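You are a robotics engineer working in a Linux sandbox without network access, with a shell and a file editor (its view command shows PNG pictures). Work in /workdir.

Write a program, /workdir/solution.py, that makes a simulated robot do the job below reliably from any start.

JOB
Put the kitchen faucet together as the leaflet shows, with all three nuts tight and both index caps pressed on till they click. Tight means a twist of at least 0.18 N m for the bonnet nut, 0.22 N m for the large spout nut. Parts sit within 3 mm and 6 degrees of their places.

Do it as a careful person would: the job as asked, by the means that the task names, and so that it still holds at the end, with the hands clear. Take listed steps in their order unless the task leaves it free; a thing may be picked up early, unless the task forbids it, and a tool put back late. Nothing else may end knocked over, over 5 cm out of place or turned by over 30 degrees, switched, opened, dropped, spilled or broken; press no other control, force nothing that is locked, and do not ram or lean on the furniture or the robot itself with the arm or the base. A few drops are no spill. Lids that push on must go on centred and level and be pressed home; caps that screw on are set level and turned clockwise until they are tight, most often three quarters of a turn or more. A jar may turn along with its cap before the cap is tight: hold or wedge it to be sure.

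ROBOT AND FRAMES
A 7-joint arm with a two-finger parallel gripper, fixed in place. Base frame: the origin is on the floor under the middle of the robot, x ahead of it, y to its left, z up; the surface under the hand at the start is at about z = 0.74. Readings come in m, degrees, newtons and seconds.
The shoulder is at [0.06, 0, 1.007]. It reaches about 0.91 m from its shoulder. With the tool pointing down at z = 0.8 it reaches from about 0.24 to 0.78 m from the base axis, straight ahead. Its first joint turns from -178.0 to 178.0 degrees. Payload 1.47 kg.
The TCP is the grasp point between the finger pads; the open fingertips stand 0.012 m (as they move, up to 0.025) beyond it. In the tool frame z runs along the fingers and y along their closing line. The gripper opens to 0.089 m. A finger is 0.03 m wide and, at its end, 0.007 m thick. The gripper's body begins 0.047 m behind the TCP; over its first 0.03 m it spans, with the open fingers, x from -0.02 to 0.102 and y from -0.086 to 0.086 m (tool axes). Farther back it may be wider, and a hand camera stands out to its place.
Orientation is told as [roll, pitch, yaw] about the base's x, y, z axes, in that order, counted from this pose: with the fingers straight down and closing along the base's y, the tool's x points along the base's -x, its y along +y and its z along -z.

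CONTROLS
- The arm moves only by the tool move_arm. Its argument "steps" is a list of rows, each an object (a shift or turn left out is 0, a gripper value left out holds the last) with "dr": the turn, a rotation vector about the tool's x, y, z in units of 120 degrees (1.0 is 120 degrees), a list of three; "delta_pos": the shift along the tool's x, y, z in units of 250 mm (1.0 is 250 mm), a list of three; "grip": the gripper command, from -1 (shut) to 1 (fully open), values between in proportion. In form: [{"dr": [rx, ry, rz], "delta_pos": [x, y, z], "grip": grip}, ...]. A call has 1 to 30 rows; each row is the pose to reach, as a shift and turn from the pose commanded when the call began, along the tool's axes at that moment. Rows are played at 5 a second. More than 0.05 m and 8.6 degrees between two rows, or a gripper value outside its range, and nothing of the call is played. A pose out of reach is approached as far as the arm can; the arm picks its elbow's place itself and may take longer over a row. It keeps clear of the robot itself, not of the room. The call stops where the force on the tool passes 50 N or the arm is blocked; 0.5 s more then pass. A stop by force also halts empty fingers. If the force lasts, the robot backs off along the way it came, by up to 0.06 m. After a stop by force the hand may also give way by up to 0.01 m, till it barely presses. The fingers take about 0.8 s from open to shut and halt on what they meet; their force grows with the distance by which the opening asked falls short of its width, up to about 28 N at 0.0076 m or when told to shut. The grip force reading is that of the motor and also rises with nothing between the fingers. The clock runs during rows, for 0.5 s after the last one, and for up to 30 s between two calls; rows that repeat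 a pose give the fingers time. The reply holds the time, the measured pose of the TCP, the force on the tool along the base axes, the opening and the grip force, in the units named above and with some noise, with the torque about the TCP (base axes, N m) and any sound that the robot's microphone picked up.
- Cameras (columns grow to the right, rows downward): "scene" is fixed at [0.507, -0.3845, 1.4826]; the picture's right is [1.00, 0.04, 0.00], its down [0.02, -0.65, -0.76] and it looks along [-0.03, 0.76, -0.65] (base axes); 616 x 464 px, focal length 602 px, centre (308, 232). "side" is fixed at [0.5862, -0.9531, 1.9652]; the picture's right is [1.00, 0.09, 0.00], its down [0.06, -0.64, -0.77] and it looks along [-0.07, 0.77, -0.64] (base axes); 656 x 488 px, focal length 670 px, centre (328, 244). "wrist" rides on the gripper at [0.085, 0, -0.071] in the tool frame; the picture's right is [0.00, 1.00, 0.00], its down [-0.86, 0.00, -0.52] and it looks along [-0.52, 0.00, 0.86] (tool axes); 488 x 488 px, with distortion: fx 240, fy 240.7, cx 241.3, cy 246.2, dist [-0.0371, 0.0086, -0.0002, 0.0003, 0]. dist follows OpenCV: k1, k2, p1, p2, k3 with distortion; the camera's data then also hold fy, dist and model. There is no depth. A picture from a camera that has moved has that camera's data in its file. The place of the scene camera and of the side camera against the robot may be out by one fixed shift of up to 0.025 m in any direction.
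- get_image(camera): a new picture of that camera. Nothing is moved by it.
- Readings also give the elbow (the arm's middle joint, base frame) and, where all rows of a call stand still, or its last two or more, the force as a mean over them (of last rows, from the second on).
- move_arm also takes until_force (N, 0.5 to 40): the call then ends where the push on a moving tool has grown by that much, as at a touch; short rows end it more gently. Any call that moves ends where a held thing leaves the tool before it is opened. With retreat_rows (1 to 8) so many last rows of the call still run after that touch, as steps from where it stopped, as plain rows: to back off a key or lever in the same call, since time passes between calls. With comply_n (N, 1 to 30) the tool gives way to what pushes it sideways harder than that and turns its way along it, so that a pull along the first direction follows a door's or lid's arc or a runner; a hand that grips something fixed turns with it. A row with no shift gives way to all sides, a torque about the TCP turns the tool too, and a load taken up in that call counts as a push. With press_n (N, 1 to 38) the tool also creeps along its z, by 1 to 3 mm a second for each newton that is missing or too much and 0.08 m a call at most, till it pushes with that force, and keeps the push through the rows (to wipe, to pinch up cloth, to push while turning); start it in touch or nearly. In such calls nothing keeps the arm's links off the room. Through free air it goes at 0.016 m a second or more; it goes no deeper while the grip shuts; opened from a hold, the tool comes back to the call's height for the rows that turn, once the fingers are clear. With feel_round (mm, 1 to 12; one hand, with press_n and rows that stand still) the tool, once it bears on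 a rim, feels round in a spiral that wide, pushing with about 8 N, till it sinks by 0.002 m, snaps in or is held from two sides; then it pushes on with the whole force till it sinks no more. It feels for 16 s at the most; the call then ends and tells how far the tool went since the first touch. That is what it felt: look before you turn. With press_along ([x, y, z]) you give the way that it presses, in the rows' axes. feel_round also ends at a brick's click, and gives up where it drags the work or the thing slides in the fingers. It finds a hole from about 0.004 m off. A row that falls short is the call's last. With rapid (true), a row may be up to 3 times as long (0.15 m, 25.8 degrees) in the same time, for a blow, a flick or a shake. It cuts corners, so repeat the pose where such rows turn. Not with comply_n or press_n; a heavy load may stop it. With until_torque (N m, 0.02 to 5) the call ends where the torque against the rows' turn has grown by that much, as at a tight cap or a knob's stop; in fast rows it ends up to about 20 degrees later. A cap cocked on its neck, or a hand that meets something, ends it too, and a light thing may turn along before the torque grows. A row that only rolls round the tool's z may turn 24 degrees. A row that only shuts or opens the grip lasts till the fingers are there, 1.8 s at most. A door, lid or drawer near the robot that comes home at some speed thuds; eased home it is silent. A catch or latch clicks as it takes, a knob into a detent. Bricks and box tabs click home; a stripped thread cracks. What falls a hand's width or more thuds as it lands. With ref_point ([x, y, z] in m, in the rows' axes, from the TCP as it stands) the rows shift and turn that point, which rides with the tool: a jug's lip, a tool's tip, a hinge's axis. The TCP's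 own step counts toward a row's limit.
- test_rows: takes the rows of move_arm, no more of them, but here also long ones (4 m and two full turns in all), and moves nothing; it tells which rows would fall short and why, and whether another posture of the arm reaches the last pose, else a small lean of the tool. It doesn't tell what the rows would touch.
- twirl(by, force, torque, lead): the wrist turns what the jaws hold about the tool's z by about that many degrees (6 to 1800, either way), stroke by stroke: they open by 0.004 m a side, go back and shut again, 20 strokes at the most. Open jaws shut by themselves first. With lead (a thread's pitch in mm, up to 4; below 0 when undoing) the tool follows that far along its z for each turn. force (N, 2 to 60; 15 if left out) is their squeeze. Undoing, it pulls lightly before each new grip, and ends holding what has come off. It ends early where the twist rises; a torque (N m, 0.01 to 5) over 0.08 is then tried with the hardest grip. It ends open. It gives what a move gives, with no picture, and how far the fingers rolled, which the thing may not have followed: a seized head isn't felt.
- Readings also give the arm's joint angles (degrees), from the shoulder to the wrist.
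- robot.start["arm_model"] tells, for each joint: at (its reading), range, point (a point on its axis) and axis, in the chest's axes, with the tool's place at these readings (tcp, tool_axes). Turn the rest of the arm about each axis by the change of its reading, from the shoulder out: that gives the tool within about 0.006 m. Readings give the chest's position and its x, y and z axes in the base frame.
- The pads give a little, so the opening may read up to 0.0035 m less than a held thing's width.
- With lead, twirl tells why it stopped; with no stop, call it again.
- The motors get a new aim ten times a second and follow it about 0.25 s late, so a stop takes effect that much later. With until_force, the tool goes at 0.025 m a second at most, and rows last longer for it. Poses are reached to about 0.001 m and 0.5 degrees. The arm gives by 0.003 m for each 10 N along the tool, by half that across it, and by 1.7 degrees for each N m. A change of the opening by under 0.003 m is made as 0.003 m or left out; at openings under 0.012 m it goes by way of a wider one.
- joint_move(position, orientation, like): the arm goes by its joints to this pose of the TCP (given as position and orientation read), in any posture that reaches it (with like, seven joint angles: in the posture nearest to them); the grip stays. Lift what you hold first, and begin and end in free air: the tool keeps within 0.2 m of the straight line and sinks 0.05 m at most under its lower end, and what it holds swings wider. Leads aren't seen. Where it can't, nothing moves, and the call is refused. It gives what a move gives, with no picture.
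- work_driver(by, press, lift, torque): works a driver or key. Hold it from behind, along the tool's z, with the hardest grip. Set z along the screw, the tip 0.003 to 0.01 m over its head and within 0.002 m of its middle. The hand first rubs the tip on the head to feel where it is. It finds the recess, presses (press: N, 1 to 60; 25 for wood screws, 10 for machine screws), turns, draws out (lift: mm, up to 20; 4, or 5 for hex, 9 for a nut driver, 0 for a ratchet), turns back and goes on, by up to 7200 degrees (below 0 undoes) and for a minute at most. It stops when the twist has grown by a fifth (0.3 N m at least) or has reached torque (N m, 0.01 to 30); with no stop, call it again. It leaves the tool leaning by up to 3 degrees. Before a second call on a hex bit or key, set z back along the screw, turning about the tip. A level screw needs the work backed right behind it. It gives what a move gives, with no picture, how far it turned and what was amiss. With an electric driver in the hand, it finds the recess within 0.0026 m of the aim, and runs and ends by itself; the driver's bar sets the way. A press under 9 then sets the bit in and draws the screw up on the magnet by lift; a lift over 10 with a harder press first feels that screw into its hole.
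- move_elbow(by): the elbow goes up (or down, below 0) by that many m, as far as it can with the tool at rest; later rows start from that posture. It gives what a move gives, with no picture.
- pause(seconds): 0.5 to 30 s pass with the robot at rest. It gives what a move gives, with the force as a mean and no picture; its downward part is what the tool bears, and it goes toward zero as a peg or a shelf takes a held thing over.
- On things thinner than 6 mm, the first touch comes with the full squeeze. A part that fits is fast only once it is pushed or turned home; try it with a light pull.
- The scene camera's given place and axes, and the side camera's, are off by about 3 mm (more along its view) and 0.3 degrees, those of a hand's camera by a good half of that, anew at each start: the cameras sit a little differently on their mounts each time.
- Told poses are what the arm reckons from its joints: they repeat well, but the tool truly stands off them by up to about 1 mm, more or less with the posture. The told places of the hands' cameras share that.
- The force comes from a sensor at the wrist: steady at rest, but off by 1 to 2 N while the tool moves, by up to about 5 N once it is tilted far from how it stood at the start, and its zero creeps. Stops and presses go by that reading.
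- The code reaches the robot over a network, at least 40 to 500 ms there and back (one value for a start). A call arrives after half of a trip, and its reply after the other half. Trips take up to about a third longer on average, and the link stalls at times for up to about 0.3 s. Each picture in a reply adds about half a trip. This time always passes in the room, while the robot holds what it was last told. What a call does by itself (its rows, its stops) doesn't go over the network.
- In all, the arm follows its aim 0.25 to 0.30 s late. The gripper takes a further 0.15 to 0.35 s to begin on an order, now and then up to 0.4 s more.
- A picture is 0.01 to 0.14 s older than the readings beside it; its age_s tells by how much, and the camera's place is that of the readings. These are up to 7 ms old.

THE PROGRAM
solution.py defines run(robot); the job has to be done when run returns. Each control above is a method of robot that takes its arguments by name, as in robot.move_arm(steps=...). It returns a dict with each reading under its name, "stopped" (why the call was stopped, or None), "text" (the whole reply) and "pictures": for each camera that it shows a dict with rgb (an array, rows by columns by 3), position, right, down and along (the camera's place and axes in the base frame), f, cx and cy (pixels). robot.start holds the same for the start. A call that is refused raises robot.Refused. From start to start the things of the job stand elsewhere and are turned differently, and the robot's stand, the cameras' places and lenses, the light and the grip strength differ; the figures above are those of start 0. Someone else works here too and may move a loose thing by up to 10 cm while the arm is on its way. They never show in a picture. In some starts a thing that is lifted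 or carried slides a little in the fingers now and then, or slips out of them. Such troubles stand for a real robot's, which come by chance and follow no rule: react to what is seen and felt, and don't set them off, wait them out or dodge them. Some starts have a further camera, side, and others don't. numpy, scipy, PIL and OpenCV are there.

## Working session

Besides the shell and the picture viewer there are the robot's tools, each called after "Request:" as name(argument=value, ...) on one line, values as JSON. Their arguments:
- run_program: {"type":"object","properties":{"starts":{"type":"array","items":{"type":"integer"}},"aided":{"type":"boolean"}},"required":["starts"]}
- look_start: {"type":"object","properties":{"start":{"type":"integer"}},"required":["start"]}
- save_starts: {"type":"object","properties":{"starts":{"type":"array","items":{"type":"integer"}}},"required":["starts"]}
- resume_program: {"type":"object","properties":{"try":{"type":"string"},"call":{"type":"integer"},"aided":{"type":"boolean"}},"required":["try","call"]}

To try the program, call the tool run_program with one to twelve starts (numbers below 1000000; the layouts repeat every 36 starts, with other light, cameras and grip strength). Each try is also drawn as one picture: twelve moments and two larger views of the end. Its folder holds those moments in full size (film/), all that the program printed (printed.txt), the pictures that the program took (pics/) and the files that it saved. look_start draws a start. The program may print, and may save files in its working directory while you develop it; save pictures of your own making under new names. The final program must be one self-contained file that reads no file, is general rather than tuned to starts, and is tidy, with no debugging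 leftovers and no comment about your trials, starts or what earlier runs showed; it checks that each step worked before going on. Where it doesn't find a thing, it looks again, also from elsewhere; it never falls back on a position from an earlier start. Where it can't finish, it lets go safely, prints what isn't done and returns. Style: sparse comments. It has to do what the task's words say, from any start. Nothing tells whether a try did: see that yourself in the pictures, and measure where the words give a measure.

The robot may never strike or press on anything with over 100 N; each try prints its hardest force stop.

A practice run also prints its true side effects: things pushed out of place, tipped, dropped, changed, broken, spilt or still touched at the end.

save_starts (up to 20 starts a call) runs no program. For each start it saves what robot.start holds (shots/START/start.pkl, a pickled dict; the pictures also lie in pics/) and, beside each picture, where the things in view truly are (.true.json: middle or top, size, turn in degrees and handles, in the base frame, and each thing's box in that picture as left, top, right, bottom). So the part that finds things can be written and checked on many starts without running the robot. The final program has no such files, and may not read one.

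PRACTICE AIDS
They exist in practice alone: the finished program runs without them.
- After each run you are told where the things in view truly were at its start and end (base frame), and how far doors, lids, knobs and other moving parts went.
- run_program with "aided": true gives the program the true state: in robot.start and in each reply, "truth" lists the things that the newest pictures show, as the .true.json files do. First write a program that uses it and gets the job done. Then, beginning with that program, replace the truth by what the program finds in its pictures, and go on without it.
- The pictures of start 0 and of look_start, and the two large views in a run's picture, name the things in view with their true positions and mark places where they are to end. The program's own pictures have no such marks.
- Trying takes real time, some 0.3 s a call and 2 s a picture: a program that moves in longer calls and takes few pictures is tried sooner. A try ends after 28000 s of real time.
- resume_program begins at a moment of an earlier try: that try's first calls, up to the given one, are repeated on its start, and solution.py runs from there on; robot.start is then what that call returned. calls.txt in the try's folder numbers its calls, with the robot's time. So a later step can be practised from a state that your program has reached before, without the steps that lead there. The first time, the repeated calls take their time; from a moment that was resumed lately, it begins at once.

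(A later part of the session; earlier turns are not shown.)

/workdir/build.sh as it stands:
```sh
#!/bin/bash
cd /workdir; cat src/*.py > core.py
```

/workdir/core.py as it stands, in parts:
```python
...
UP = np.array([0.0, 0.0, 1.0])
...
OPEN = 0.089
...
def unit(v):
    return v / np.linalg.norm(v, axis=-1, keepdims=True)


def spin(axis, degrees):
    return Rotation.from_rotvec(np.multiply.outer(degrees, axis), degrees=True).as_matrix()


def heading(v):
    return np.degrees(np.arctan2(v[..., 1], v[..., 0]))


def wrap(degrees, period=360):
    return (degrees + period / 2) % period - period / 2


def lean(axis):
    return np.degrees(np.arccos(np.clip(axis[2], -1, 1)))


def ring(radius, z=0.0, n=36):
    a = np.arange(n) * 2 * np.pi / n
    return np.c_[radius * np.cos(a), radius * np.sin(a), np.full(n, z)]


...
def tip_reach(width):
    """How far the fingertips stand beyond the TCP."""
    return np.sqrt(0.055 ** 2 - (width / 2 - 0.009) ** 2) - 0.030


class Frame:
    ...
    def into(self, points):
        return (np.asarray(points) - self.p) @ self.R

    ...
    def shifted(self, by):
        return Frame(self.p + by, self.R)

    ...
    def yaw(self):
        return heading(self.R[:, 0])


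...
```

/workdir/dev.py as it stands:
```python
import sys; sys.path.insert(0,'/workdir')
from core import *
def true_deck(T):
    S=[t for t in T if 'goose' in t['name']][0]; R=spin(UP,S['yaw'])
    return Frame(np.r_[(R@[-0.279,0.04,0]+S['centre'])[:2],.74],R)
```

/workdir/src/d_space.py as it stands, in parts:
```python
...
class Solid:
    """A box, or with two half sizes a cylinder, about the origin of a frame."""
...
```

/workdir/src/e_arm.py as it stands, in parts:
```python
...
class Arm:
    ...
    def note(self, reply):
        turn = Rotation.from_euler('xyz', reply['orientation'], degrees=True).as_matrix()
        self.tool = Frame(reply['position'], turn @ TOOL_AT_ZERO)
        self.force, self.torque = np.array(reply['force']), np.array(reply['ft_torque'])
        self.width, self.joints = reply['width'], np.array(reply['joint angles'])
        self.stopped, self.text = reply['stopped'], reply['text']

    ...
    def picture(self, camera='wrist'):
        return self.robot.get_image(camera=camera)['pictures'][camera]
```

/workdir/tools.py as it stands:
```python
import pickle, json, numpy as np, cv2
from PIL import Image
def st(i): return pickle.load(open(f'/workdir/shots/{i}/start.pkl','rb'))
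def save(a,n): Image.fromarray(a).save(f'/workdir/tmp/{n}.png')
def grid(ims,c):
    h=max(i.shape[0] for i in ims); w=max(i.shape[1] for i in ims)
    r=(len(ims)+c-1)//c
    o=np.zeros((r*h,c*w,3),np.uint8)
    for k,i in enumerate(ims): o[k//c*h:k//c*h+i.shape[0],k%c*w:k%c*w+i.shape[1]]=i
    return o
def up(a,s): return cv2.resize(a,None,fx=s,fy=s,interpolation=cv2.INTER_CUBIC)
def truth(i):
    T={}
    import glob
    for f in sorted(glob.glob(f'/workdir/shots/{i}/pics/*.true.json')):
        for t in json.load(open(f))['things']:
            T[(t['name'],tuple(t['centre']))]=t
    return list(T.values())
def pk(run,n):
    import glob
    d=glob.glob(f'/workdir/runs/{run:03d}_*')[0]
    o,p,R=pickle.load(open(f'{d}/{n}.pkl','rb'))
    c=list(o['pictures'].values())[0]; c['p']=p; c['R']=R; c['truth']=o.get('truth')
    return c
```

View /workdir/tmp/a.png

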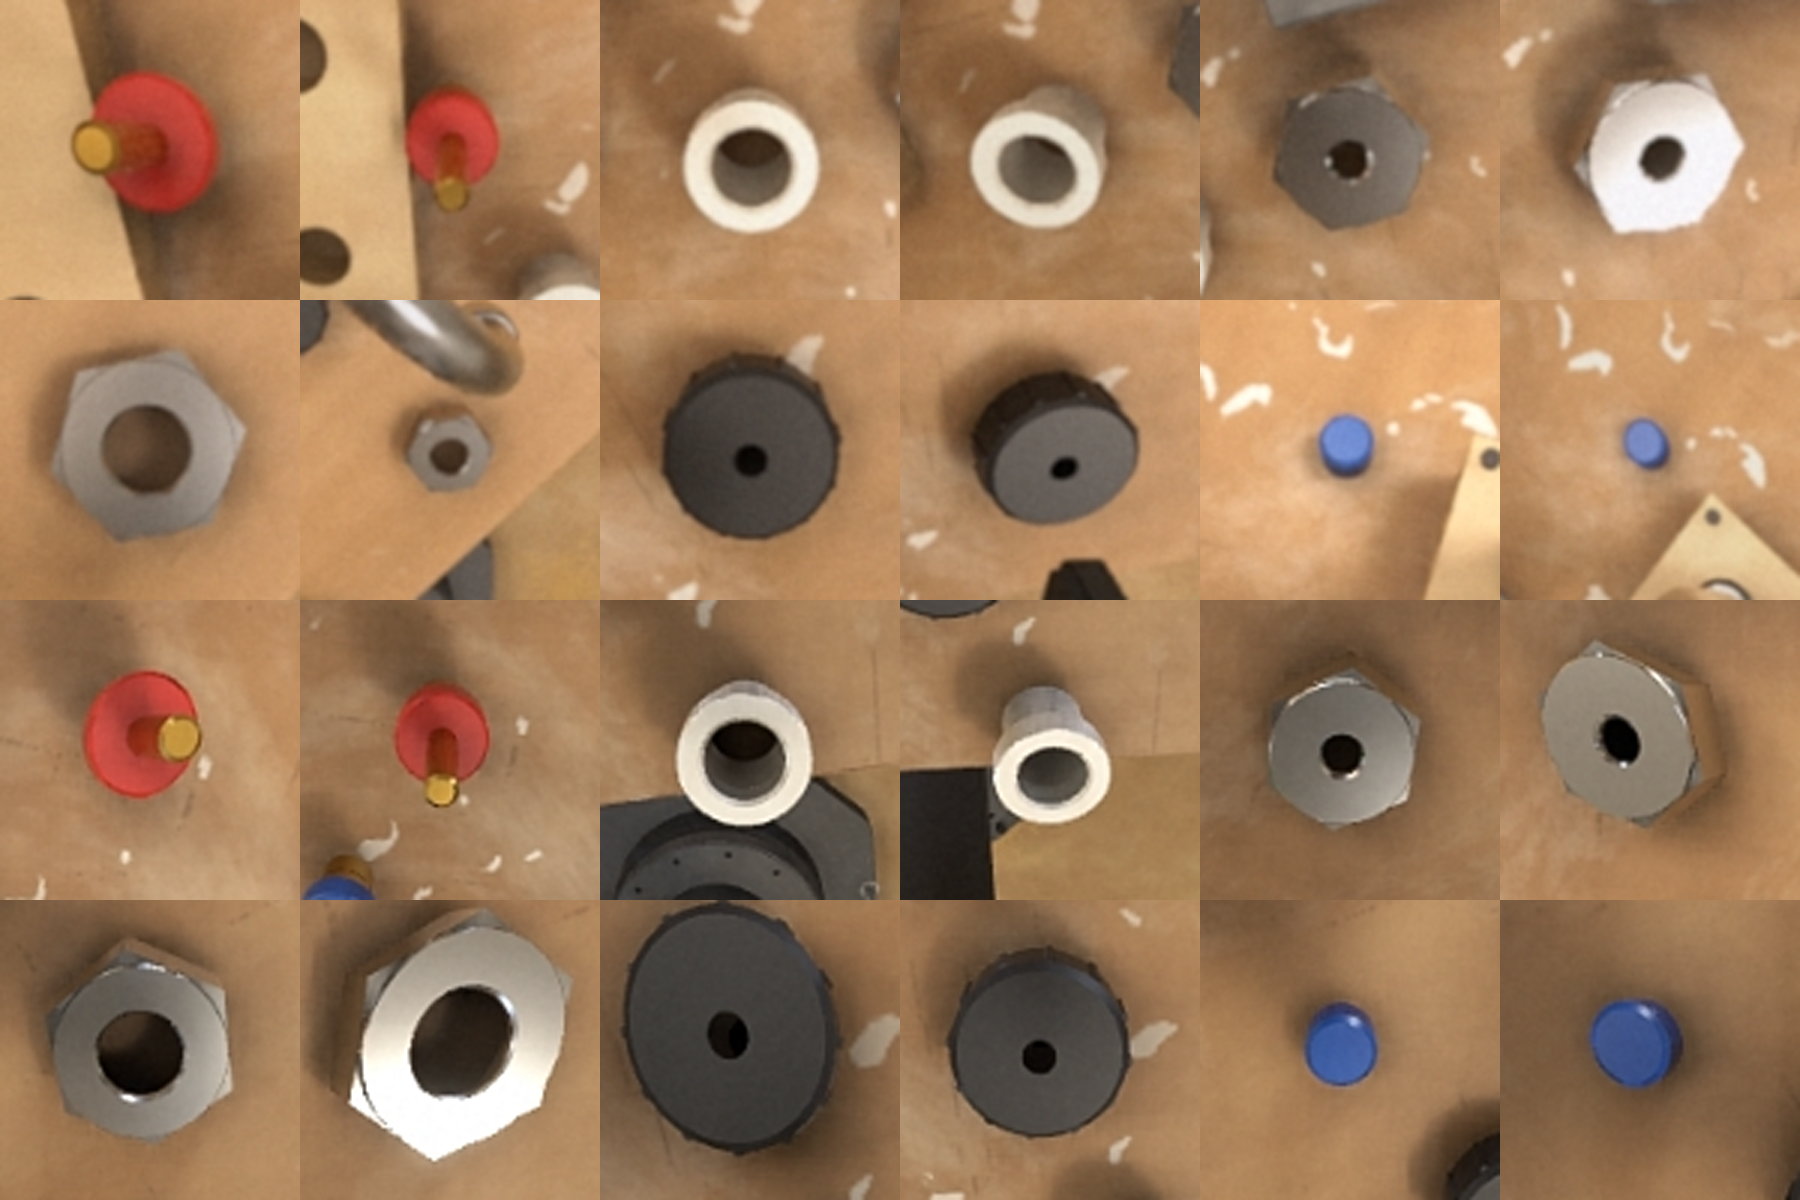

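```bash
cd /workdir; cat > src/b_shapes.py <<'E'


# ---------------------------------------------------------------- shapes
# outline(eye) gives the edges seen from a point, as points and steps along them.

def line(a, b, spacing):
    a, b = np.array(a, float), np.array(b, float)
    n = int(np.linalg.norm(b - a) / spacing) + 1
    return np.c_[a + np.outer((np.arange(n) + 0.5) / n, b - a), np.tile((b - a) / n, (n, 1))]


def circle(radius, z):
    n = int(np.clip(radius * 2200, 14, 42))
    points = ring(radius, z, n)
    return np.c_[points, np.cross(UP, points) * 2 * np.pi / n]


class Turned:
    """A part built of layers (top, radius) about its z axis, with its middle at the origin."""

    def __init__(self, name, colour, layers, band, holes=(0, 0), hexagon=False):
        self.name, self.colour, self.holes, self.hexagon = name, colour, holes, hexagon
        self.height = layers[-1][0]
        self.levels = np.array([0] + [top for top, _ in layers]) - self.height / 2
        self.radii = np.array([radius for _, radius in layers])
        self.radius = self.radii.max() * (1.155 if hexagon else 1)
        self.band = band
        rims = [circle(r, z) for r, z in zip(holes, self.levels[[0, -1]]) if r]
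        for k, radius in enumerate(self.radii):
            for z, beyond in ((self.levels[k], k - 1), (self.levels[k + 1], k + 1)):
                if hexagon and k == 0:
                    corners = ring(self.radius, z, 12)[1::2]
                    rims += [line(a, b, 0.004) for a, b in zip(corners, np.roll(corners, 1, 0))]
                elif not 0 <= beyond < len(layers) or self.radii[beyond] < radius - 0.0005:
                    rims.append(circle(radius, z))
        self.rims = np.concatenate(rims)

    def contains(self, points):
        layer = np.searchsorted(self.levels, points[..., 2])
        out = np.hypot(points[..., 0], points[..., 1])
        if self.hexagon:
            out = np.where(layer == 1, (points @ ring(1, 0, 6).T).max(-1), out)
        return out < np.r_[0, self.radii - 0.0002, 0][layer]

    def shown(self, points, eye):
        steps = np.array([1, 2, 4, 7, 11, 16, 22, 29, 37, 46])[:, None] * 0.001
        return ~self.contains(points[:, None] + unit(eye - points)[:, None] * steps).any(1)

    def outline(self, eye):
        edges, away = [self.rims], np.hypot(*eye[:2])
        for k, radius in enumerate(self.radii):
            if self.hexagon and k == 0:
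                feet = ring(self.radius, 0, 12)[1::2]
            elif away > radius:
                feet = spin(UP, heading(eye) + np.degrees(np.arccos(radius / away)) * np.array([1, -1]))[:, :, 0] * radius
            else:
                continue
            edges += [line(foot + UP * self.levels[k], foot + UP * self.levels[k + 1], 0.004) for foot in feet]
        edges = np.concatenate(edges)
        return edges[self.shown(edges[:, :3], eye)]

    def skin(self, eye):
        """Visible points on the surfaces that bear the part's colour."""
        k = self.band
        radius, low, high = self.radii[k], self.levels[k], self.levels[k + 1]
        if self.colour == 'metal':
            points = [ring(0.93 * radius, -self.height / 2, 12), ring(0.8 * radius, self.height / 2, 12)]
        else:
            points = [ring(0.75 * radius, self.height / 2 if self.radii[-1] > 0.75 * radius else high, 12),
                      ring(0.85 * radius, low, 12), ring(radius, (low + high) / 2, 12)]
        points = np.concatenate(points)
        return points[self.shown(points, eye)]

    def solids(self, frame):
        middles, halves = (self.levels[1:] + self.levels[:-1]) / 2, np.diff(self.levels) / 2
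        return [Solid(frame @ Frame(UP * z), r * self.radius / self.radii.max(), h)
                for z, r, h in zip(middles, self.radii, halves)]

    def balls(self):
        scale = self.radius / self.radii.max()
        return np.concatenate([np.c_[ring(r * scale - 0.002, z, 8), np.full(8, 0.003)]
                               for k, r in enumerate(self.radii) for z in self.levels[k:k + 2] + [0.002, -0.002]])

    def drop(self, R):
        """Height of the middle over the lowest point."""
        return -(self.rims[:, :3] @ R[2]).min()


class Block:
    """A box with its origin in the middle of its top."""

    def __init__(self, length, width, height, holes=()):
        self.half, self.holes = np.array([length, width, height]) / 2, holes

    def outline(self, eye):
        corners = np.array([[1, 1, 0], [-1, 1, 0], [-1, -1, 0], [1, -1, 0]]) * self.half
        edges = [line(a, b, 0.007) for a, b in zip(corners, np.roll(corners, 1, 0))]
        return np.concatenate(edges + [circle(r, 0) + [x, y, 0, 0, 0, 0] for x, y, r in self.holes])

    def solids(self, frame):
        return [Solid(frame @ Frame(-UP * self.half[2]), *self.half)]


class Deck:
    """The faucet's base: origin on top of the middle port, x toward COLD, y toward the back."""
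    ports = {'hot': (-0.1016, 0.0141, 0.010), 'middle': (0.0, 0.018, 0.0139), 'cold': (0.1016, 0.0141, 0.010)}
    height = 0.078

    def outline(self, eye):
        return np.concatenate([circle(r, 0) + [x, 0, 0, 0, 0, 0] for x, *radii in self.ports.values() for r in radii])

    def solids(self, frame):
        base = [Solid(frame @ Frame([0, 0, -0.06]), 0.151, 0.046, 0.018),
                Solid(frame @ Frame([0, 0, -0.04]), 0.13, 0.028, 0.006),
                Solid(frame @ Frame([0, 0, -0.076]), 0.172, 0.011, 0.003)]
        return base + [Solid(frame @ Frame([x, 0, -0.02]), r, 0.02) for x, r, _ in self.ports.values()]


class Leaflet:
    """The leaning card: origin on the table in the middle of its lower edge."""
    half_width, length, slope = 0.21, 0.32, 56.0

    def outline(self, eye):
        top = spin([1, 0, 0], self.slope) @ [0, self.length, 0]
        side = np.array([self.half_width, 0, 0])
        return np.concatenate([line(-side, side, 0.012), line(top - side, top + side, 0.012),
                               line(side, top + side, 0.008), line(-side, top - side, 0.008)])

    def solids(self, frame):
        sheet = frame @ Frame([0, 0, 0], spin([1, 0, 0], self.slope))
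        return [Solid(sheet @ Frame([0, self.length / 2, -0.05]), self.half_width, self.length / 2, 0.053)]


class Spout:
    """The gooseneck: origin under its flange, z up the riser, nozzle toward -y."""
    name, tube, bend, riser, foot, flange = 'spout', 0.010, 0.055, 0.118, 0.035, 0.015

    def __init__(self):
        arc = np.linspace(0, np.pi, 22)[1:]
        self.spine = np.r_[np.outer(np.linspace(0.008, self.riser, 15), UP),
                           np.c_[0 * arc, self.bend * (np.cos(arc) - 1), self.riser + self.bend * np.sin(arc)],
                           np.c_[np.zeros(4), np.full(4, -2 * self.bend), self.riser - 0.008 * np.arange(1, 5)]]

    def outline(self, eye):
        steps = np.gradient(self.spine, axis=0)
        out = unit(np.cross(steps, self.spine - eye)) * self.tube
        rim = circle(self.flange, 0.003)
        return np.r_[np.c_[self.spine + out, steps], np.c_[self.spine - out, steps], rim[rim[:, :2] @ eye[:2] > -0.0005]]

    def solids(self, frame):
        knots = self.spine[[0, 14, 18, 22, 25, 28, 32, 35, 39]]
        return [Solid(frame @ Frame((a + b) / 2, spin([1, 0, 0], np.degrees(np.arctan2(a[1] - b[1], b[2] - a[2])))),
                      0.012, np.linalg.norm(b - a) / 2 + 0.004) for a, b in zip(knots, knots[1:])]

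    def balls(self):
        return np.r_[np.c_[self.spine[::2], np.full(20, 0.013)], [[0, 0, 0.004, 0.016], [0, 0, -0.025, 0.011]]]


CARTRIDGE = [(0.023, 0.00875), (0.034, 0.01275), (0.074, 0.00375)]
CAP = [(0.012, 0.0095), (0.014, 0.008)]
HOT_CARTRIDGE = Turned('hot cartridge', 'red', CARTRIDGE, 1)
COLD_CARTRIDGE = Turned('cold cartridge', 'blue', CARTRIDGE, 1)
BUSHING = Turned('bushing', 'white', [(0.022, 0.013), (0.032, 0.0167)], 1, (0.010, 0.010))
BONNET_NUT = Turned('bonnet nut', 'metal', [(0.0215, 0.0185), (0.024, 0.0182)], 0, (0.0145, 0.0052), True)
LARGE_NUT = Turned('large nut', 'metal', [(0.0195, 0.0225), (0.022, 0.0222)], 0, (0.0185, 0.011), True)
KNOB = Turned('knob', 'black', [(0.021, 0.0226), (0.024, 0.0205)], 0, (0.0042, 0.0042))
HOT_CAP = Turned('hot cap', 'red', CAP, 0, (0.004, 0))
COLD_CAP = Turned('cold cap', 'blue', CAP, 0, (0.004, 0))
DECK, LEAFLET, SPOUT = Deck(), Leaflet(), Spout()
SPOUT_STAND = Block(0.07, 0.07, 0.035, [(0.027, 0.027, 0.003), (-0.027, -0.027, 0.003)])
RACK = Block(0.06, 0.125, 0.025, [(0, 0.03, 0.0095), (0, -0.03, 0.0095)])
E
cat > src/c_vision.py <<'E'


# ---------------------------------------------------------------- pictures

class View:
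    def __init__(self, picture, tool=None, width=OPEN):
        self.told = Frame(picture['position'], Rotation.from_matrix(
            np.c_[picture['right'], picture['down'], picture['along']]).as_matrix())
        self.camera = self.told
        self.focal = np.array([picture['f'], picture.get('fy', picture['f'])])
        self.centre = np.array([picture['cx'], picture['cy']])
        self.lens = picture.get('dist', np.zeros(5))
        self.image = cv2.GaussianBlur(picture['rgb'].astype('f4'), (0, 0), 0.7)
        self.slope = np.stack([cv2.Sobel(self.image, -1, 1, 0), cv2.Sobel(self.image, -1, 0, 1)], -1) / 8
        self.clear = np.zeros(self.image.shape[:2], np.uint8)
        self.clear[4:-4, 4:-4] = 1
        if tool is not None:
            self.hide_hand(tool, width)

    def hide_hand(self, tool, width):
        self.clear[404:] = 0
        sections = [(0.0155, 0.008, 0), (0.0155, 0.014, 0.016), (0.019, 0.028, 0.045), (0.019, 0.048, 0.08)]
        for side in (1, -1):
            corners = np.array([[x * half, side * (width / 2 + y), tip_reach(width) - back]
                                for half, thick, back in sections for x in (1, -1) for y in (-0.0008, thick)])
            self.hide(self.clear, tool.out(corners))

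    def hide(self, mask, points):
        points = points[self.camera.into(points)[:, 2] > 0.01]
        if len(points) > 2:
            cv2.fillConvexPoly(mask, cv2.convexHull(self.pixels(points).clip(-3000, 3000).astype('i4')), 0)

    def correct(self, mount):
        self.camera = self.told @ mount

    def pixels(self, points):
        q = self.camera.into(points)
        depth = np.maximum(q[..., 2], 1e-3)
        x, y = q[..., 0] / depth, q[..., 1] / depth
        r = np.minimum(x * x + y * y, 3.0)
        k1, k2, p1, p2, k3 = self.lens
        gain = 1 + r * (k1 + r * (k2 + r * k3))
        return np.stack([x * gain + 2 * p1 * x * y + p2 * (r + 2 * x * x),
                         y * gain + p1 * (r + 2 * y * y) + 2 * p2 * x * y], -1) * self.focal + self.centre

    def at(self, layer, pixels):
        columns = np.rint(pixels[..., 0]).clip(0, layer.shape[1] - 1).astype(int)
        rows = np.rint(pixels[..., 1]).clip(0, layer.shape[0] - 1).astype(int)
        return layer[rows, columns]

    def sees(self, points):
        return self.at(self.clear, self.pixels(points)) > 0

    def edges(self, shape, frame):
        """The shape's visible edge points: own coordinates, pixels, normals and lengths in the picture."""
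        edges = shape.outline(frame.into(self.camera.p))
        edges = edges[self.sees(frame.out(edges[:, :3]))]
        pixels = self.pixels(frame.out(edges[:, :3]))
        steps = (self.pixels(frame.out(edges[:, :3] + edges[:, 3:] / 10)) - pixels) * 10
        lengths = np.linalg.norm(steps, axis=1) + 1e-9
        return edges[:, :3], pixels, steps[:, ::-1] * [1, -1] / lengths[:, None], lengths

    def edginess(self, pixels, normals):
        slope = self.at(self.slope, pixels)
        across = slope[..., 0] * normals[:, :1] + slope[..., 1] * normals[:, 1:]
        along = slope[..., 1] * normals[:, :1] - slope[..., 0] * normals[:, 1:]
        return np.tanh(np.maximum(np.linalg.norm(across, axis=-1) - np.linalg.norm(along, axis=-1), 0) / 15)

    def snap(self, pixels, normals, reach):
        """Where the nearest strong edge crosses each normal, and how much to trust it."""
        offsets = np.arange(-reach - 0.5, reach + 0.6, 0.25)
        grid = (pixels[:, None] + normals[:, None] * offsets[:, None]).astype('f4')
        profile = cv2.remap(self.image, grid[..., 0], grid[..., 1], cv2.INTER_LINEAR)
        change, offsets = np.linalg.norm(profile[:, 4:] - profile[:, :-4], axis=2), offsets[2:-2]
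        best = (np.sqrt(change) * np.exp(-0.3 * (offsets / reach) ** 2)).argmax(1)
        peak = change[np.arange(len(best)), best]
        mass = np.maximum(change - 0.7 * peak[:, None], 0) * (np.abs(offsets - offsets[best, None]) < 1.3)
        found = pixels + normals * ((mass @ offsets) / (mass.sum(1) + 1e-9))[:, None]
        return found, np.clip((peak - 5) / 20, 0, 1)


def nudged(frame, step):
    return Frame(frame.p + step[:3], Rotation.from_rotvec(step[3:]).as_matrix() @ frame.R)


def edge_misfit(shape, frame, views, reach):
    """Matches the outline to the pictures; the result gives the misses for any nearby frame."""
    matches = []
    for view in views:
        points, pixels, normals, lengths = view.edges(shape, frame)
        if len(points):
            found, trust = view.snap(pixels, normals, reach)
            matches.append((view, points, found, normals * (trust * np.sqrt(np.minimum(lengths / 2, 1)))[:, None]))
    return lambda trial: np.concatenate([[]] + [((view.pixels(trial.out(points)) - found) * normals).sum(1)
                                                for view, points, found, normals in matches])


def refine(shape, frame, views, freedom, reaches=(3, 2, 1.5)):
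    """Fits the outline; freedom holds the shifts and turns allowed, each row of its likely size."""
    freedom, total = np.array(freedom), np.zeros(len(freedom))
    start = frame
    for reach in reaches:
        misfit = edge_misfit(shape, frame, views, reach)
        misses = misfit(frame)
        slopes = np.array([misfit(nudged(frame, row / 100)) - misses for row in freedom]).T * 100
        step = np.zeros(len(freedom))
        for _ in range(4):
            weights = 1 / (1 + ((misses + slopes @ step) / (0.3 * reach)) ** 2)
            normal = slopes.T @ (slopes * weights[:, None]) + np.eye(len(freedom))
            step = -np.linalg.solve(normal, slopes.T @ (misses * weights) + total)
        total += step
        frame = nudged(start, total @ freedom)
    return frame


def agreement(shape, frame, views, shifts=np.zeros((1, 3))):
    """The share of the outline that lies on edges in the pictures, for each shift of the shape."""
    found, whole = np.zeros(len(shifts)), 1e-9
    for view in views:
        points, pixels, normals, lengths = view.edges(shape, frame)
        if len(points) > 8:
            middle = frame.out(points.mean(0))
            moves = view.pixels(middle + shifts) - view.pixels(middle)
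            found += view.edginess(pixels + moves[:, None], normals) @ lengths
            whole += lengths.sum()
    return found / whole


def grid(half, step):
    ticks = np.arange(-half, half + step / 2, step)
    return np.array([(x, y, 0) for y in ticks for x in ticks])


def search(shape, frames, views, half, step):
    """The best of the frames, each slid about on the level."""
    shifts = grid(half, step)
    scores = np.array([agreement(shape, frame, views, shifts) for frame in frames])
    k, j = np.unravel_index(scores.argmax(), scores.shape)
    return frames[k].shifted(shifts[j])


def freedoms(x=0.0, y=0.0, z=0.0, roll=0.0, pitch=0.0, yaw=0.0):
    sizes = np.r_[x, y, z, np.radians([roll, pitch, yaw])]
    return np.diag(sizes)[sizes > 0]


def brass_triples(view, level):
    """Likely places of three brass ports in a row on a grey base, the best first."""
    log = np.log(cv2.GaussianBlur(view.image, (0, 0), 0.7) + 8)
    redness, yellowness = log[..., 0] - log[..., 1], log[..., 1] - log[..., 2]
    step = 0.004
    ticks = np.arange(-1, 1, step)
    x, y = np.meshgrid(ticks, ticks)

    def from_above(layer, z):
        pixels = view.pixels(np.stack([x, y, np.full_like(x, z)], -1)).astype('f4')
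        return cv2.GaussianBlur(cv2.remap(layer, pixels[..., 0], pixels[..., 1], cv2.INTER_LINEAR), (0, 0), 1.5)

    def sample(layer, points):
        return map_coordinates(layer, np.moveaxis((points[..., ::-1] + 1) / step, -1, 0), order=1)

    brass = from_above(np.clip(yellowness - 2 * np.maximum(redness - 0.3, 0), 0, 1.2), level - 0.015)
    brass -= cv2.GaussianBlur(brass, (0, 0), 7)
    grey = from_above(np.clip(0.6 - np.hypot(redness, yellowness), 0, 1), level - 0.038)
    yaws = np.arange(0, 180, 2)
    along = spin(UP, yaws)[:, None, :2, 0]
    triples = []
    for row, column in np.argwhere((brass == maximum_filter(brass, 7)) & (brass > 0.08)):
        middle = ticks[[column, row]]
        scores = (sample(brass, middle + along * np.c_[[x for x, _, _ in DECK.ports.values()]]).min(1)
                  * sample(grey, middle + along * np.c_[[-0.06, -0.045, 0.045, 0.06]]).mean(1))
        triples.append((scores.max(), Frame(np.r_[middle, level], spin(UP, yaws[scores.argmax()]))))
    return sorted(triples, key=lambda triple: -triple[0])


def calibrate(deck, views, mount):
    """Fits the ports and the hand camera's seat on its mount together."""
    sizes = np.r_[0.02, 0.02, 0.01, 0.1, [0.002] * 3, [0.004] * 3]
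    start, step = deck, np.r_[np.zeros(4), mount.p, Rotation.from_matrix(mount.R).as_rotvec()] / sizes

    def apply(step):
        change = step * sizes
        seat = nudged(Frame(np.zeros(3)), change[4:])
        for view in views:
            view.correct(seat)
        return nudged(start, np.r_[change[:3], 0, 0, change[3]]), seat

    for reach in (5, 4, 3, 2, 1.5, 1.5):
        misfit = edge_misfit(DECK, apply(step)[0], views, reach)
        step = least_squares(lambda s: np.r_[misfit(apply(s)[0]), s / 2], step, loss='soft_l1',
                             f_scale=0.25 * reach, max_nfev=8).x
    return apply(step)
E
./build.sh
cat >> dev.py <<'E'
import pickle,glob,time
from tools import save,grid as tile,up
np.set_printoptions(suppress=True,linewidth=200,precision=4)
def load(d):
    D=pickle.load(open(d+'/data.pkl','rb')); V=[]
    for c in D['views']:
        v=View(c,Frame(c['p'],c['R']),c['w']); v.tag=c['tag']; v.rgb=c['rgb']; V.append(v)
    return Frame(*D['deck']).shifted([0,0,.078]),D['truth'],V
def draw(v,items,centre=None,half=50,s=3):
    im=up(v.rgb,s).copy()
    for sh,fr in items:
        for u in v.edges(sh,fr)[1]: cv2.circle(im,tuple(np.rint((u+.5)*s-.5).astype(int).tolist()),1,(0,255,0),-1)
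    if centre is None: return im
    u=((v.pixels(centre))*s).astype(int).clip(0,488*s); h=half*s
    return np.pad(im,((h,h),(h,h),(0,0)))[u[1]:u[1]+2*h,u[0]:u[0]+2*h]
E
cat > t1.py <<'E'
from dev import *
for d in sorted(glob.glob('runs/014*')):
    deck0,T,V=load(d); t=time.time()
    tr=brass_triples(V[0],.818); g=tr[0][1]
    if g.R[:,0]@deck0.R[:,0]<0: g=g@Frame([0,0,0],spin(UP,180))
    g2=search(DECK,[g@Frame([0,0,0],spin(UP,a)) for a in np.arange(-4,4.1,1)],V[:1],.02,.0015)
    g3=refine(DECK,g2,V[:8],freedoms(.01,.01,.01,yaw=3),(4,3,2))
    P=[v for v in V if v.tag in'sp']
    deck,m=calibrate(g3,P,Frame([0,0,0]))
    print(d,'%.2f %.2f'%(tr[0][0],tr[1][0]),[(deck0.into(x.p)*1e3).round(1) for x in(g,g2,g3,deck)],deck.yaw.round(2),(m.p*1e3).round(2),Rotation.from_matrix(m.R).as_rotvec(degrees=True).round(2),agreement(DECK,deck,P),np.median(abs(edge_misfit(DECK,deck,P,1.5)(deck))),time.time()-t)
    print('   per view',[ (deck.into(refine(DECK,deck,[v],freedoms(.01,.01)).p)[:2]*1e3).round(1).tolist() for v in P])
    pickle.dump((deck.p,deck.R,m.p,m.R),open(d+'/cal.pkl','wb'))
E
python t1.py
```

```text
runs/014_start1 0.07 0.06 [array([12.4, -5.4,  0. ]), array([-0.3,  0.3,  0. ]), array([-1.1,  0.1, -1.1]), array([-1.2,  0.7,  0.6])] -45.04 [-1.24  0.11 -1.53] [0.04 0.1  0.07] [0.9046] 0.24031259762745247 0.4698047637939453
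   per view [[-0.2, 0.1], [-0.2, 0.1], [0.0, 0.1], [-0.3, -0.1], [0.4, 0.1], [-0.4, -0.2], [-0.0, -0.1], [-0.1, -0.0], [0.3, -0.2], [0.1, -0.1], [0.1, 0.0], [-0.0, 0.0], [-0.2, 0.1]]
runs/014_start18 0.07 0.07 [array([11.7, -3.2,  0. ]), array([-2.1,  1.4,  0. ]), array([-2.7,  2.1, -1.3]), array([-2. ,  1. ,  0.2])] -45.01 [ 0.6   1.41 -0.99] [0.01 0.03 0.03] [0.8728] 0.2411834930997789 0.40846705436706543
   per view [[0.2, -0.1], [0.0, -0.0], [-0.4, 0.0], [-0.3, -0.1], [0.0, -0.1], [0.1, 0.1], [-0.2, -0.3], [0.2, -0.3], [0.1, -0.2], [-0.0, 0.1], [-0.1, 0.0], [-0.1, 0.1], [0.1, 0.0]]
runs/014_start5 0.07 0.06 [array([13.1,  5.3,  0. ]), array([-1.7,  4.5,  0. ]), array([-1.3,  4. , -0.4]), array([ 0. ,  2.5, -0. ])] -44.96 [ 0.6  -0.16 -0.14] [-0.19  0.23 -0.05] [0.8458] 0.2516047434225067 0.4076809883117676
   per view [[0.1, 0.1], [-0.1, 0.1], [-0.2, 0.2], [-0.1, -0.2], [0.2, -0.2], [0.4, 0.0], [0.1, 0.2], [-0.2, -0.0], [0.2, -0.1], [0.1, -0.2], [-0.3, 0.1], [0.1, -0.1], [0.0, 0.0]]
runs/014_start8 0.08 0.08 [array([-1., 18.,  0.]), array([-4.2,  5.6,  0. ]), array([-3.6,  5.4,  0.1]), array([-1.9,  2.5,  0.7])] -44.96 [1.46 0.77 1.03] [-0.17  0.09  0.02] [0.8423] 0.28368135616724244 0.4098067283630371
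   per view [[0.0, 0.9], [-0.3, 0.1], [0.3, -0.2], [-0.0, 0.2], [-0.1, -0.1], [0.0, 0.0], [0.1, -0.1], [-0.6, -0.2], [0.5, -0.4], [-0.1, 0.2], [0.1, 0.0], [-0.4, -0.2], [0.1, 0.0]]
```

```bash
cd /workdir; cat >> dev.py <<'E'
def loadc(d):
    _,T,V=load(d); p,R,mp,mR=pickle.load(open(d+'/cal.pkl','rb'))
    for v in V: v.correct(Frame(mp,mR))
    return Frame(p,R),T,V
NAMES={'hot cartridge':HOT_CARTRIDGE,'cold cartridge':COLD_CARTRIDGE,'spout bushing':BUSHING,'bonnet nut':BONNET_NUT,'large spout nut':LARGE_NUT,'faucet knob':KNOB,'hot index cap':HOT_CAP,'cold index cap':COLD_CAP}
def true_parts(T):
    return [(NAMES[t['name']],Frame(t['centre'],spin(UP,t['yaw'])),t) for t in T if t['name'] in NAMES]
E
cat > t2.py <<'E'
from dev import *
rs=np.arange(.002,.028,.00025); acc={}
for d in sorted(glob.glob('runs/014*')):
    deck,T,V=loadc(d); out=[]
    for sh,fr,t in true_parts(T):
        fr.p[2]=.74+sh.height/2
        vs=[v for v in V if np.linalg.norm(v.camera.p-fr.p)<.3 and v.sees(fr.p)]
        f=refine(sh,fr,vs,freedoms(.005,.005,yaw=10 if sh.hexagon else 0))
        f3=refine(sh,f,vs,freedoms(.005,.005,.005))
        out.append('%s %s z%.1f y%.0f a%.2f n%d'%(sh.name,((f.p-fr.p)[:2]*1e3).round(1),(f3.p[2]-f.p[2])*1e3,wrap(f.yaw-fr.yaw,60),agreement(sh,f,vs)[0],len(vs)))
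        zs=np.arange(-.002,.078 if 'cart' in sh.name else .036,.0005); key=sh.name.split()[-1] if 'nut' not in sh.name else sh.name
        A=acc.setdefault(key,np.zeros((len(zs),len(rs))))
        for v in vs:
            c=ring(1,0,24); Tn=np.cross(UP,c)
            for i,z in enumerate(zs):
                P=f.out((rs[:,None,None]*c+[0,0,z-sh.height/2]).reshape(-1,3)); u=v.pixels(P); t=unit(v.pixels(P+np.tile(Tn,(len(rs),1))@f.R.T*1e-4)-u)
                sl=v.at(v.slope,u); n=t[:,::-1]*[1,-1]
                g=np.linalg.norm(sl[...,0]*n[:,:1]+sl[...,1]*n[:,1:],axis=-1)
                A[i]+=np.sqrt(g).reshape(len(rs),-1).mean(1)
    print(d,'; '.join(out))
ims=[]
for k,A in acc.items():
    A=(A-A.min())/(A.max()-A.min()); im=cv2.applyColorMap((A*255).astype('u1')[::-1],cv2.COLORMAP_TURBO)[...,::-1]
    im=np.ascontiguousarray(cv2.resize(im,None,fx=3,fy=6,interpolation=cv2.INTER_NEAREST))
    for r in range(5,28,5): cv2.line(im,(int((r-2)*12),0),(int((r-2)*12),im.shape[0]),(255,255,255),1)
    for z in range(0,80,10): y=im.shape[0]-int((z+2)*12)-3; cv2.line(im,(0,y),(400,y),(255,255,255),1)
    cv2.putText(im,k,(5,20),0,.6,(255,255,255),2); ims.append(im)
    pk=np.argwhere((A==maximum_filter(A,5))&(A>.3)); print(k,[(round(rs[j]*1e3,2),i*.5-2,round(A[i,j],2)) for i,j in pk])
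save(tile(ims,6),'a')
E
python t2.py | sed 's/np.float64//g'
```

```text
runs/014_start1 hot cartridge [-1.3  0.1] z1.7 y0 a0.74 n7; knob [-1.4  0.3] z1.9 y0 a0.61 n2; cold cartridge [-0.9  0.1] z1.6 y0 a0.75 n2; knob [-0.4 -0.3] z2.1 y0 a0.72 n2; bushing [-1.4  0. ] z0.3 y0 a0.86 n8; bonnet nut [-0.9 -0.4] z0.2 y0 a0.62 n3; hot cap [-0.3 -0. ] z1.7 y0 a0.87 n2; bonnet nut [-1.2 -0.2] z0.7 y-0 a0.68 n4; cold cap [-1.7 -0.7] z0.5 y0 a0.92 n5; large nut [-1.2  0.3] z0.2 y1 a0.62 n4
runs/014_start18 hot cartridge [-0.8 -0. ] z0.8 y0 a0.65 n2; knob [-1.4 -0.8] z1.2 y0 a0.66 n4; cold cartridge [-1.  -0.3] z1.2 y0 a0.75 n5; knob [-1.1 -0.4] z1.6 y0 a0.67 n2; bushing [-1.4 -0.7] z-0.4 y0 a0.84 n9; bonnet nut [-1.3 -0.6] z-0.8 y-0 a0.56 n4; hot cap [-1.4 -0.6] z0.2 y0 a0.81 n5; bonnet nut [-1.6 -0.1] z-0.2 y-0 a0.61 n6; cold cap [-0.9  0.2] z0.9 y0 a0.66 n2; large nut [-0.8  0.3] z-0.1 y1 a0.74 n8
runs/014_start5 hot cartridge [1.3 0.3] z0.9 y0 a0.65 n4; knob [ 1.  -0.7] z1.4 y0 a0.68 n7; cold cartridge [ 0.8 -0.3] z1.0 y0 a0.69 n2; knob [ 1.4 -0.1] z1.8 y0 a0.73 n3; bushing [ 1.1 -0.5] z-0.4 y0 a0.85 n4; bonnet nut [0.9 0.1] z-0.1 y-0 a0.56 n6; hot cap [ 1.  -0.3] z0.5 y0 a0.81 n9; bonnet nut [1.1 0.3] z0.4 y-0 a0.60 n4; cold cap [ 2.2 -0.4] z-0.2 y0 a0.94 n1; large nut [ 1.4 -0.1] z-0.1 y0 a0.70 n3
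runs/014_start8 hot cartridge [0.1 1.3] z2.1 y0 a0.62 n4; knob [-0.6  1.2] z2.4 y0 a0.53 n8; cold cartridge [-0.3  1.7] z2.2 y0 a0.67 n5; knob [-0.2  0.4] z1.8 y0 a0.58 n5; bushing [0.4 1.4] z1.2 y0 a0.88 n5; bonnet nut [-0.4  1.9] z0.7 y-0 a0.57 n3; hot cap [-0.4  1.3] z0.0 y0 a0.52 n4; bonnet nut [0. 0.] z0.0 y0 a0.00 n0; cold cap [-0.2  1.2] z1.6 y0 a0.79 n6; large nut [0.5 1.5] z0.7 y-0 a0.66 n3
cartridge [((8.75), (1.0), (0.6)), ((5.0), (6.5), (0.32)), ((3.5), (8.5), (0.32)), ((2.0), (12.0), (0.35)), ((14.75), (12.0), (0.36)), ((9.75), (13.0), (0.45)), ((16.75), (15.5), (0.35)), ((15.75), (16.5), (0.35)), ((2.0), (20.0), (0.33)), ((4.5), (25.5), (0.36)), ((13.25), (27.0), (0.8)), ((12.75), (35.5), (1.0)), ((4.25), (38.0), (0.84)), ((4.25), (50.5), (0.65)), ((4.5), (63.5), (0.58)), ((4.25), (69.0), (0.68)), ((4.0), (73.5), (0.9))]
knob [((24.75), (8.5), (0.57)), ((23.25), (22.0), (0.81)), ((4.0), (24.0), (1.0))]
bushing [((5.0), (9.5), (0.33)), ((2.0), (11.5), (0.31)), ((6.75), (14.0), (0.35)), ((5.5), (15.0), (0.34)), ((3.25), (17.0), (0.33)), ((16.75), (22.0), (0.42)), ((10.25), (31.5), (1.0)), ((17.0), (32.0), (0.83))]
bonnet nut [((2.0), (16.5), (0.4)), ((5.0), (23.0), (1.0)), ((18.5), (24.0), (0.52))]
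cap [((3.75), (-2.0), (0.4)), ((10.5), (4.5), (0.84)), ((10.75), (6.5), (0.84)), ((9.25), (13.0), (0.98)), ((8.25), (14.0), (1.0)), ((3.25), (27.5), (0.31)), ((2.5), (29.0), (0.3))]
large nut [((11.25), (21.0), (1.0)), ((22.25), (22.5), (0.56))]
```

View /workdir/tmp/a.png

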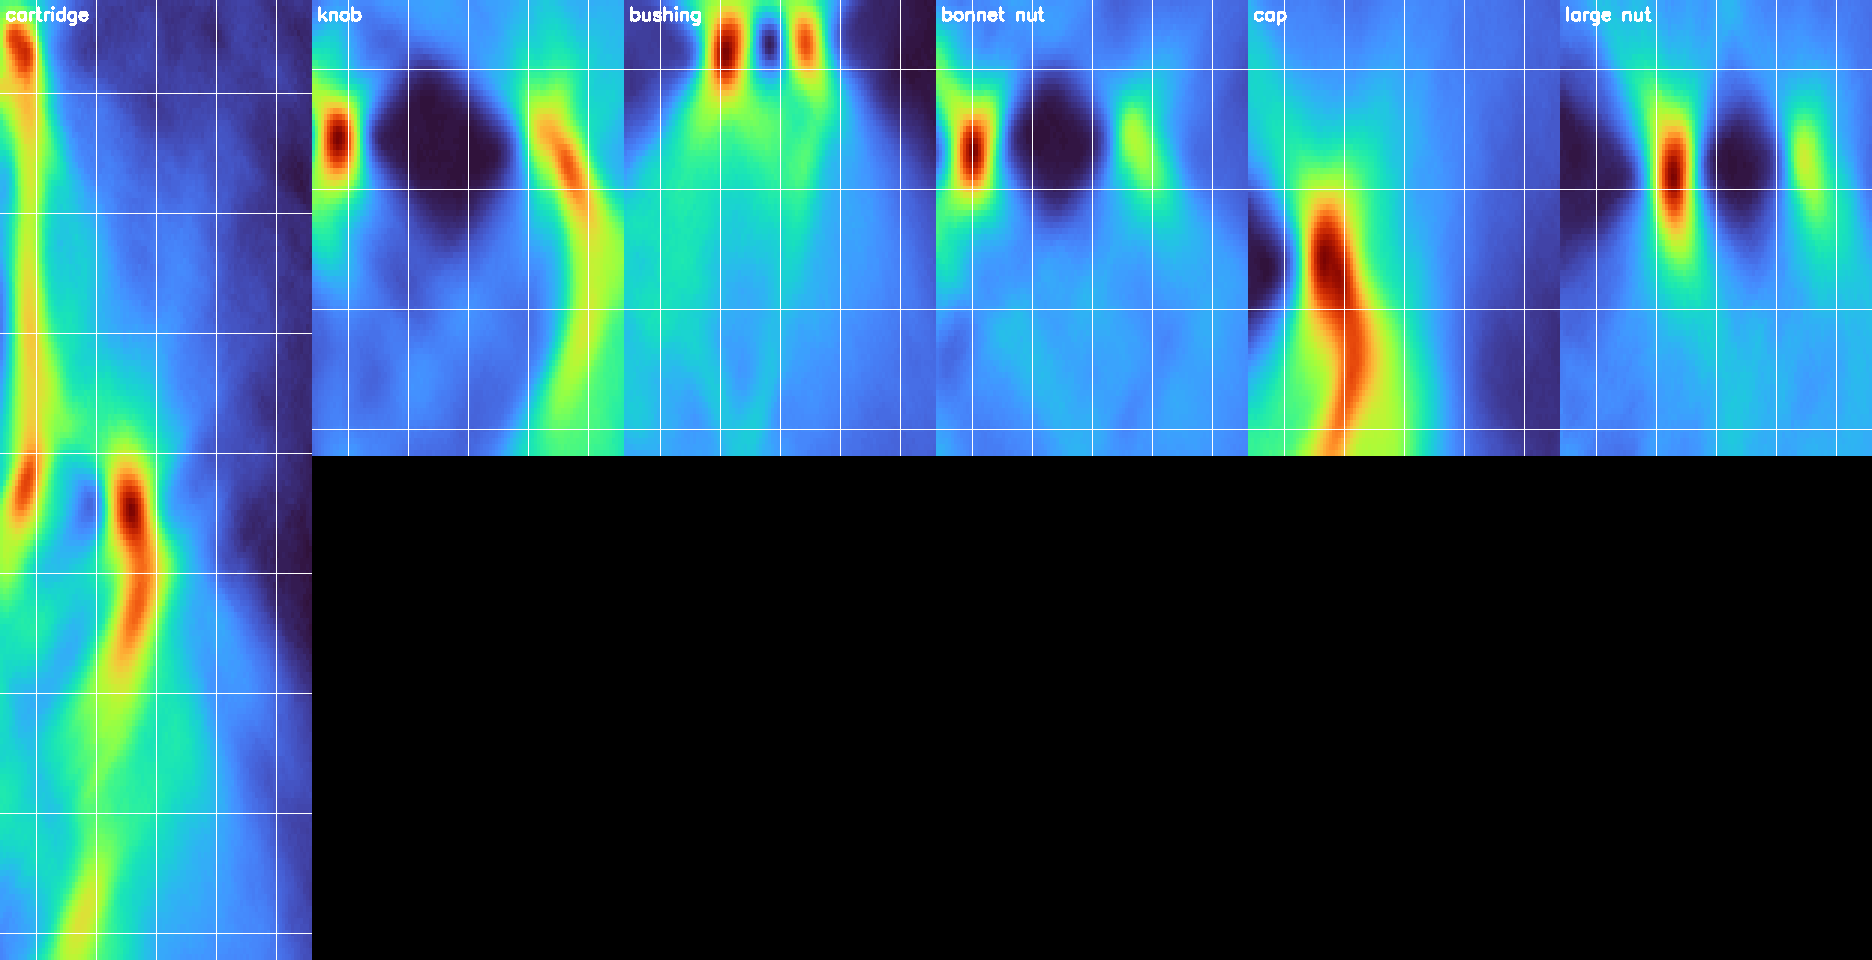

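```bash
cd /workdir; python - <<'E'
import re
s=open('src/b_shapes.py').read()
s=s.replace("CARTRIDGE = [(0.023, 0.00875), (0.034, 0.01275), (0.074, 0.00375)]","CARTRIDGE = [(0.027, 0.0088), (0.0355, 0.0129), (0.074, 0.004)]")
s=s.replace("CAP = [(0.012, 0.0095), (0.014, 0.008)]","CAP = [(0.0125, 0.0096), (0.014, 0.0083)]")
s=s.replace("[(0.022, 0.013), (0.032, 0.0167)], 1, (0.010, 0.010)","[(0.022, 0.013), (0.032, 0.0169)], 1, (0.0102, 0.0102)")
s=s.replace("[(0.021, 0.0226), (0.024, 0.0205)], 0, (0.0042, 0.0042)","[(0.0215, 0.023), (0.024, 0.0215)], 0, (0.0041, 0.0041)")
s=s.replace("(0.024, 0.0182)], 0, (0.0145, 0.0052)","(0.024, 0.0184)], 0, (0.0145, 0.0051)").replace("(0.022, 0.0222)], 0, (0.0185, 0.011)","(0.022, 0.0223)], 0, (0.0185, 0.0112)")
open('src/b_shapes.py','w').write(s)
E
./build.sh; cat > t3.py <<'E'
from dev import *
d='runs/014_start5'
deck,T,V=loadc(d); S=[v for v in V if v.tag=='s']
items=[]
for sh,c,half in ((SPOUT_STAND,[.28,.015,-.043],.015),(RACK,[-.31,-.03,-.053],.015),(LEAFLET,[0,.075,-.078],.06)):
    f=search(sh,[deck@Frame(np.add(c,[0,0,z])) for z in np.arange(-.01,.011,.002)*(sh!=LEAFLET)],S,half,.002)
    f=refine(sh,f,S,freedoms(.005,.005,.005*(sh!=LEAFLET),yaw=2)); print(deck.into(f.p),f.yaw,agreement(sh,f,S)); items.append((sh,f))
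G=[v for v in V if v.tag in'sg' or v is V[-3]]
sp=refine(SPOUT,items[0][1],G,freedoms(.003,.003,.003,2,2,3),(8,6,4,3,2)); print(deck.into(sp.p),sp.yaw,lean(sp.axis),agreement(SPOUT,sp,G)); items.append((SPOUT,sp))
save(tile([draw(v,items,s=2)[:800] for v in (V[1],V[5],V[-2],V[-1])],2),'a')
E
python t3.py
```

```text
[ 0.2801  0.0151 -0.0403] -44.94270666023697 [0.8191]
[-0.2879 -0.035  -0.0618] -44.67365210196758 [0.5265]
[-0.      0.0827 -0.078 ] -45.05706001477059 [0.7586]
[ 0.2804  0.0146 -0.0418] -44.52221801154782 1.6324931952051867 [0.7262]
```

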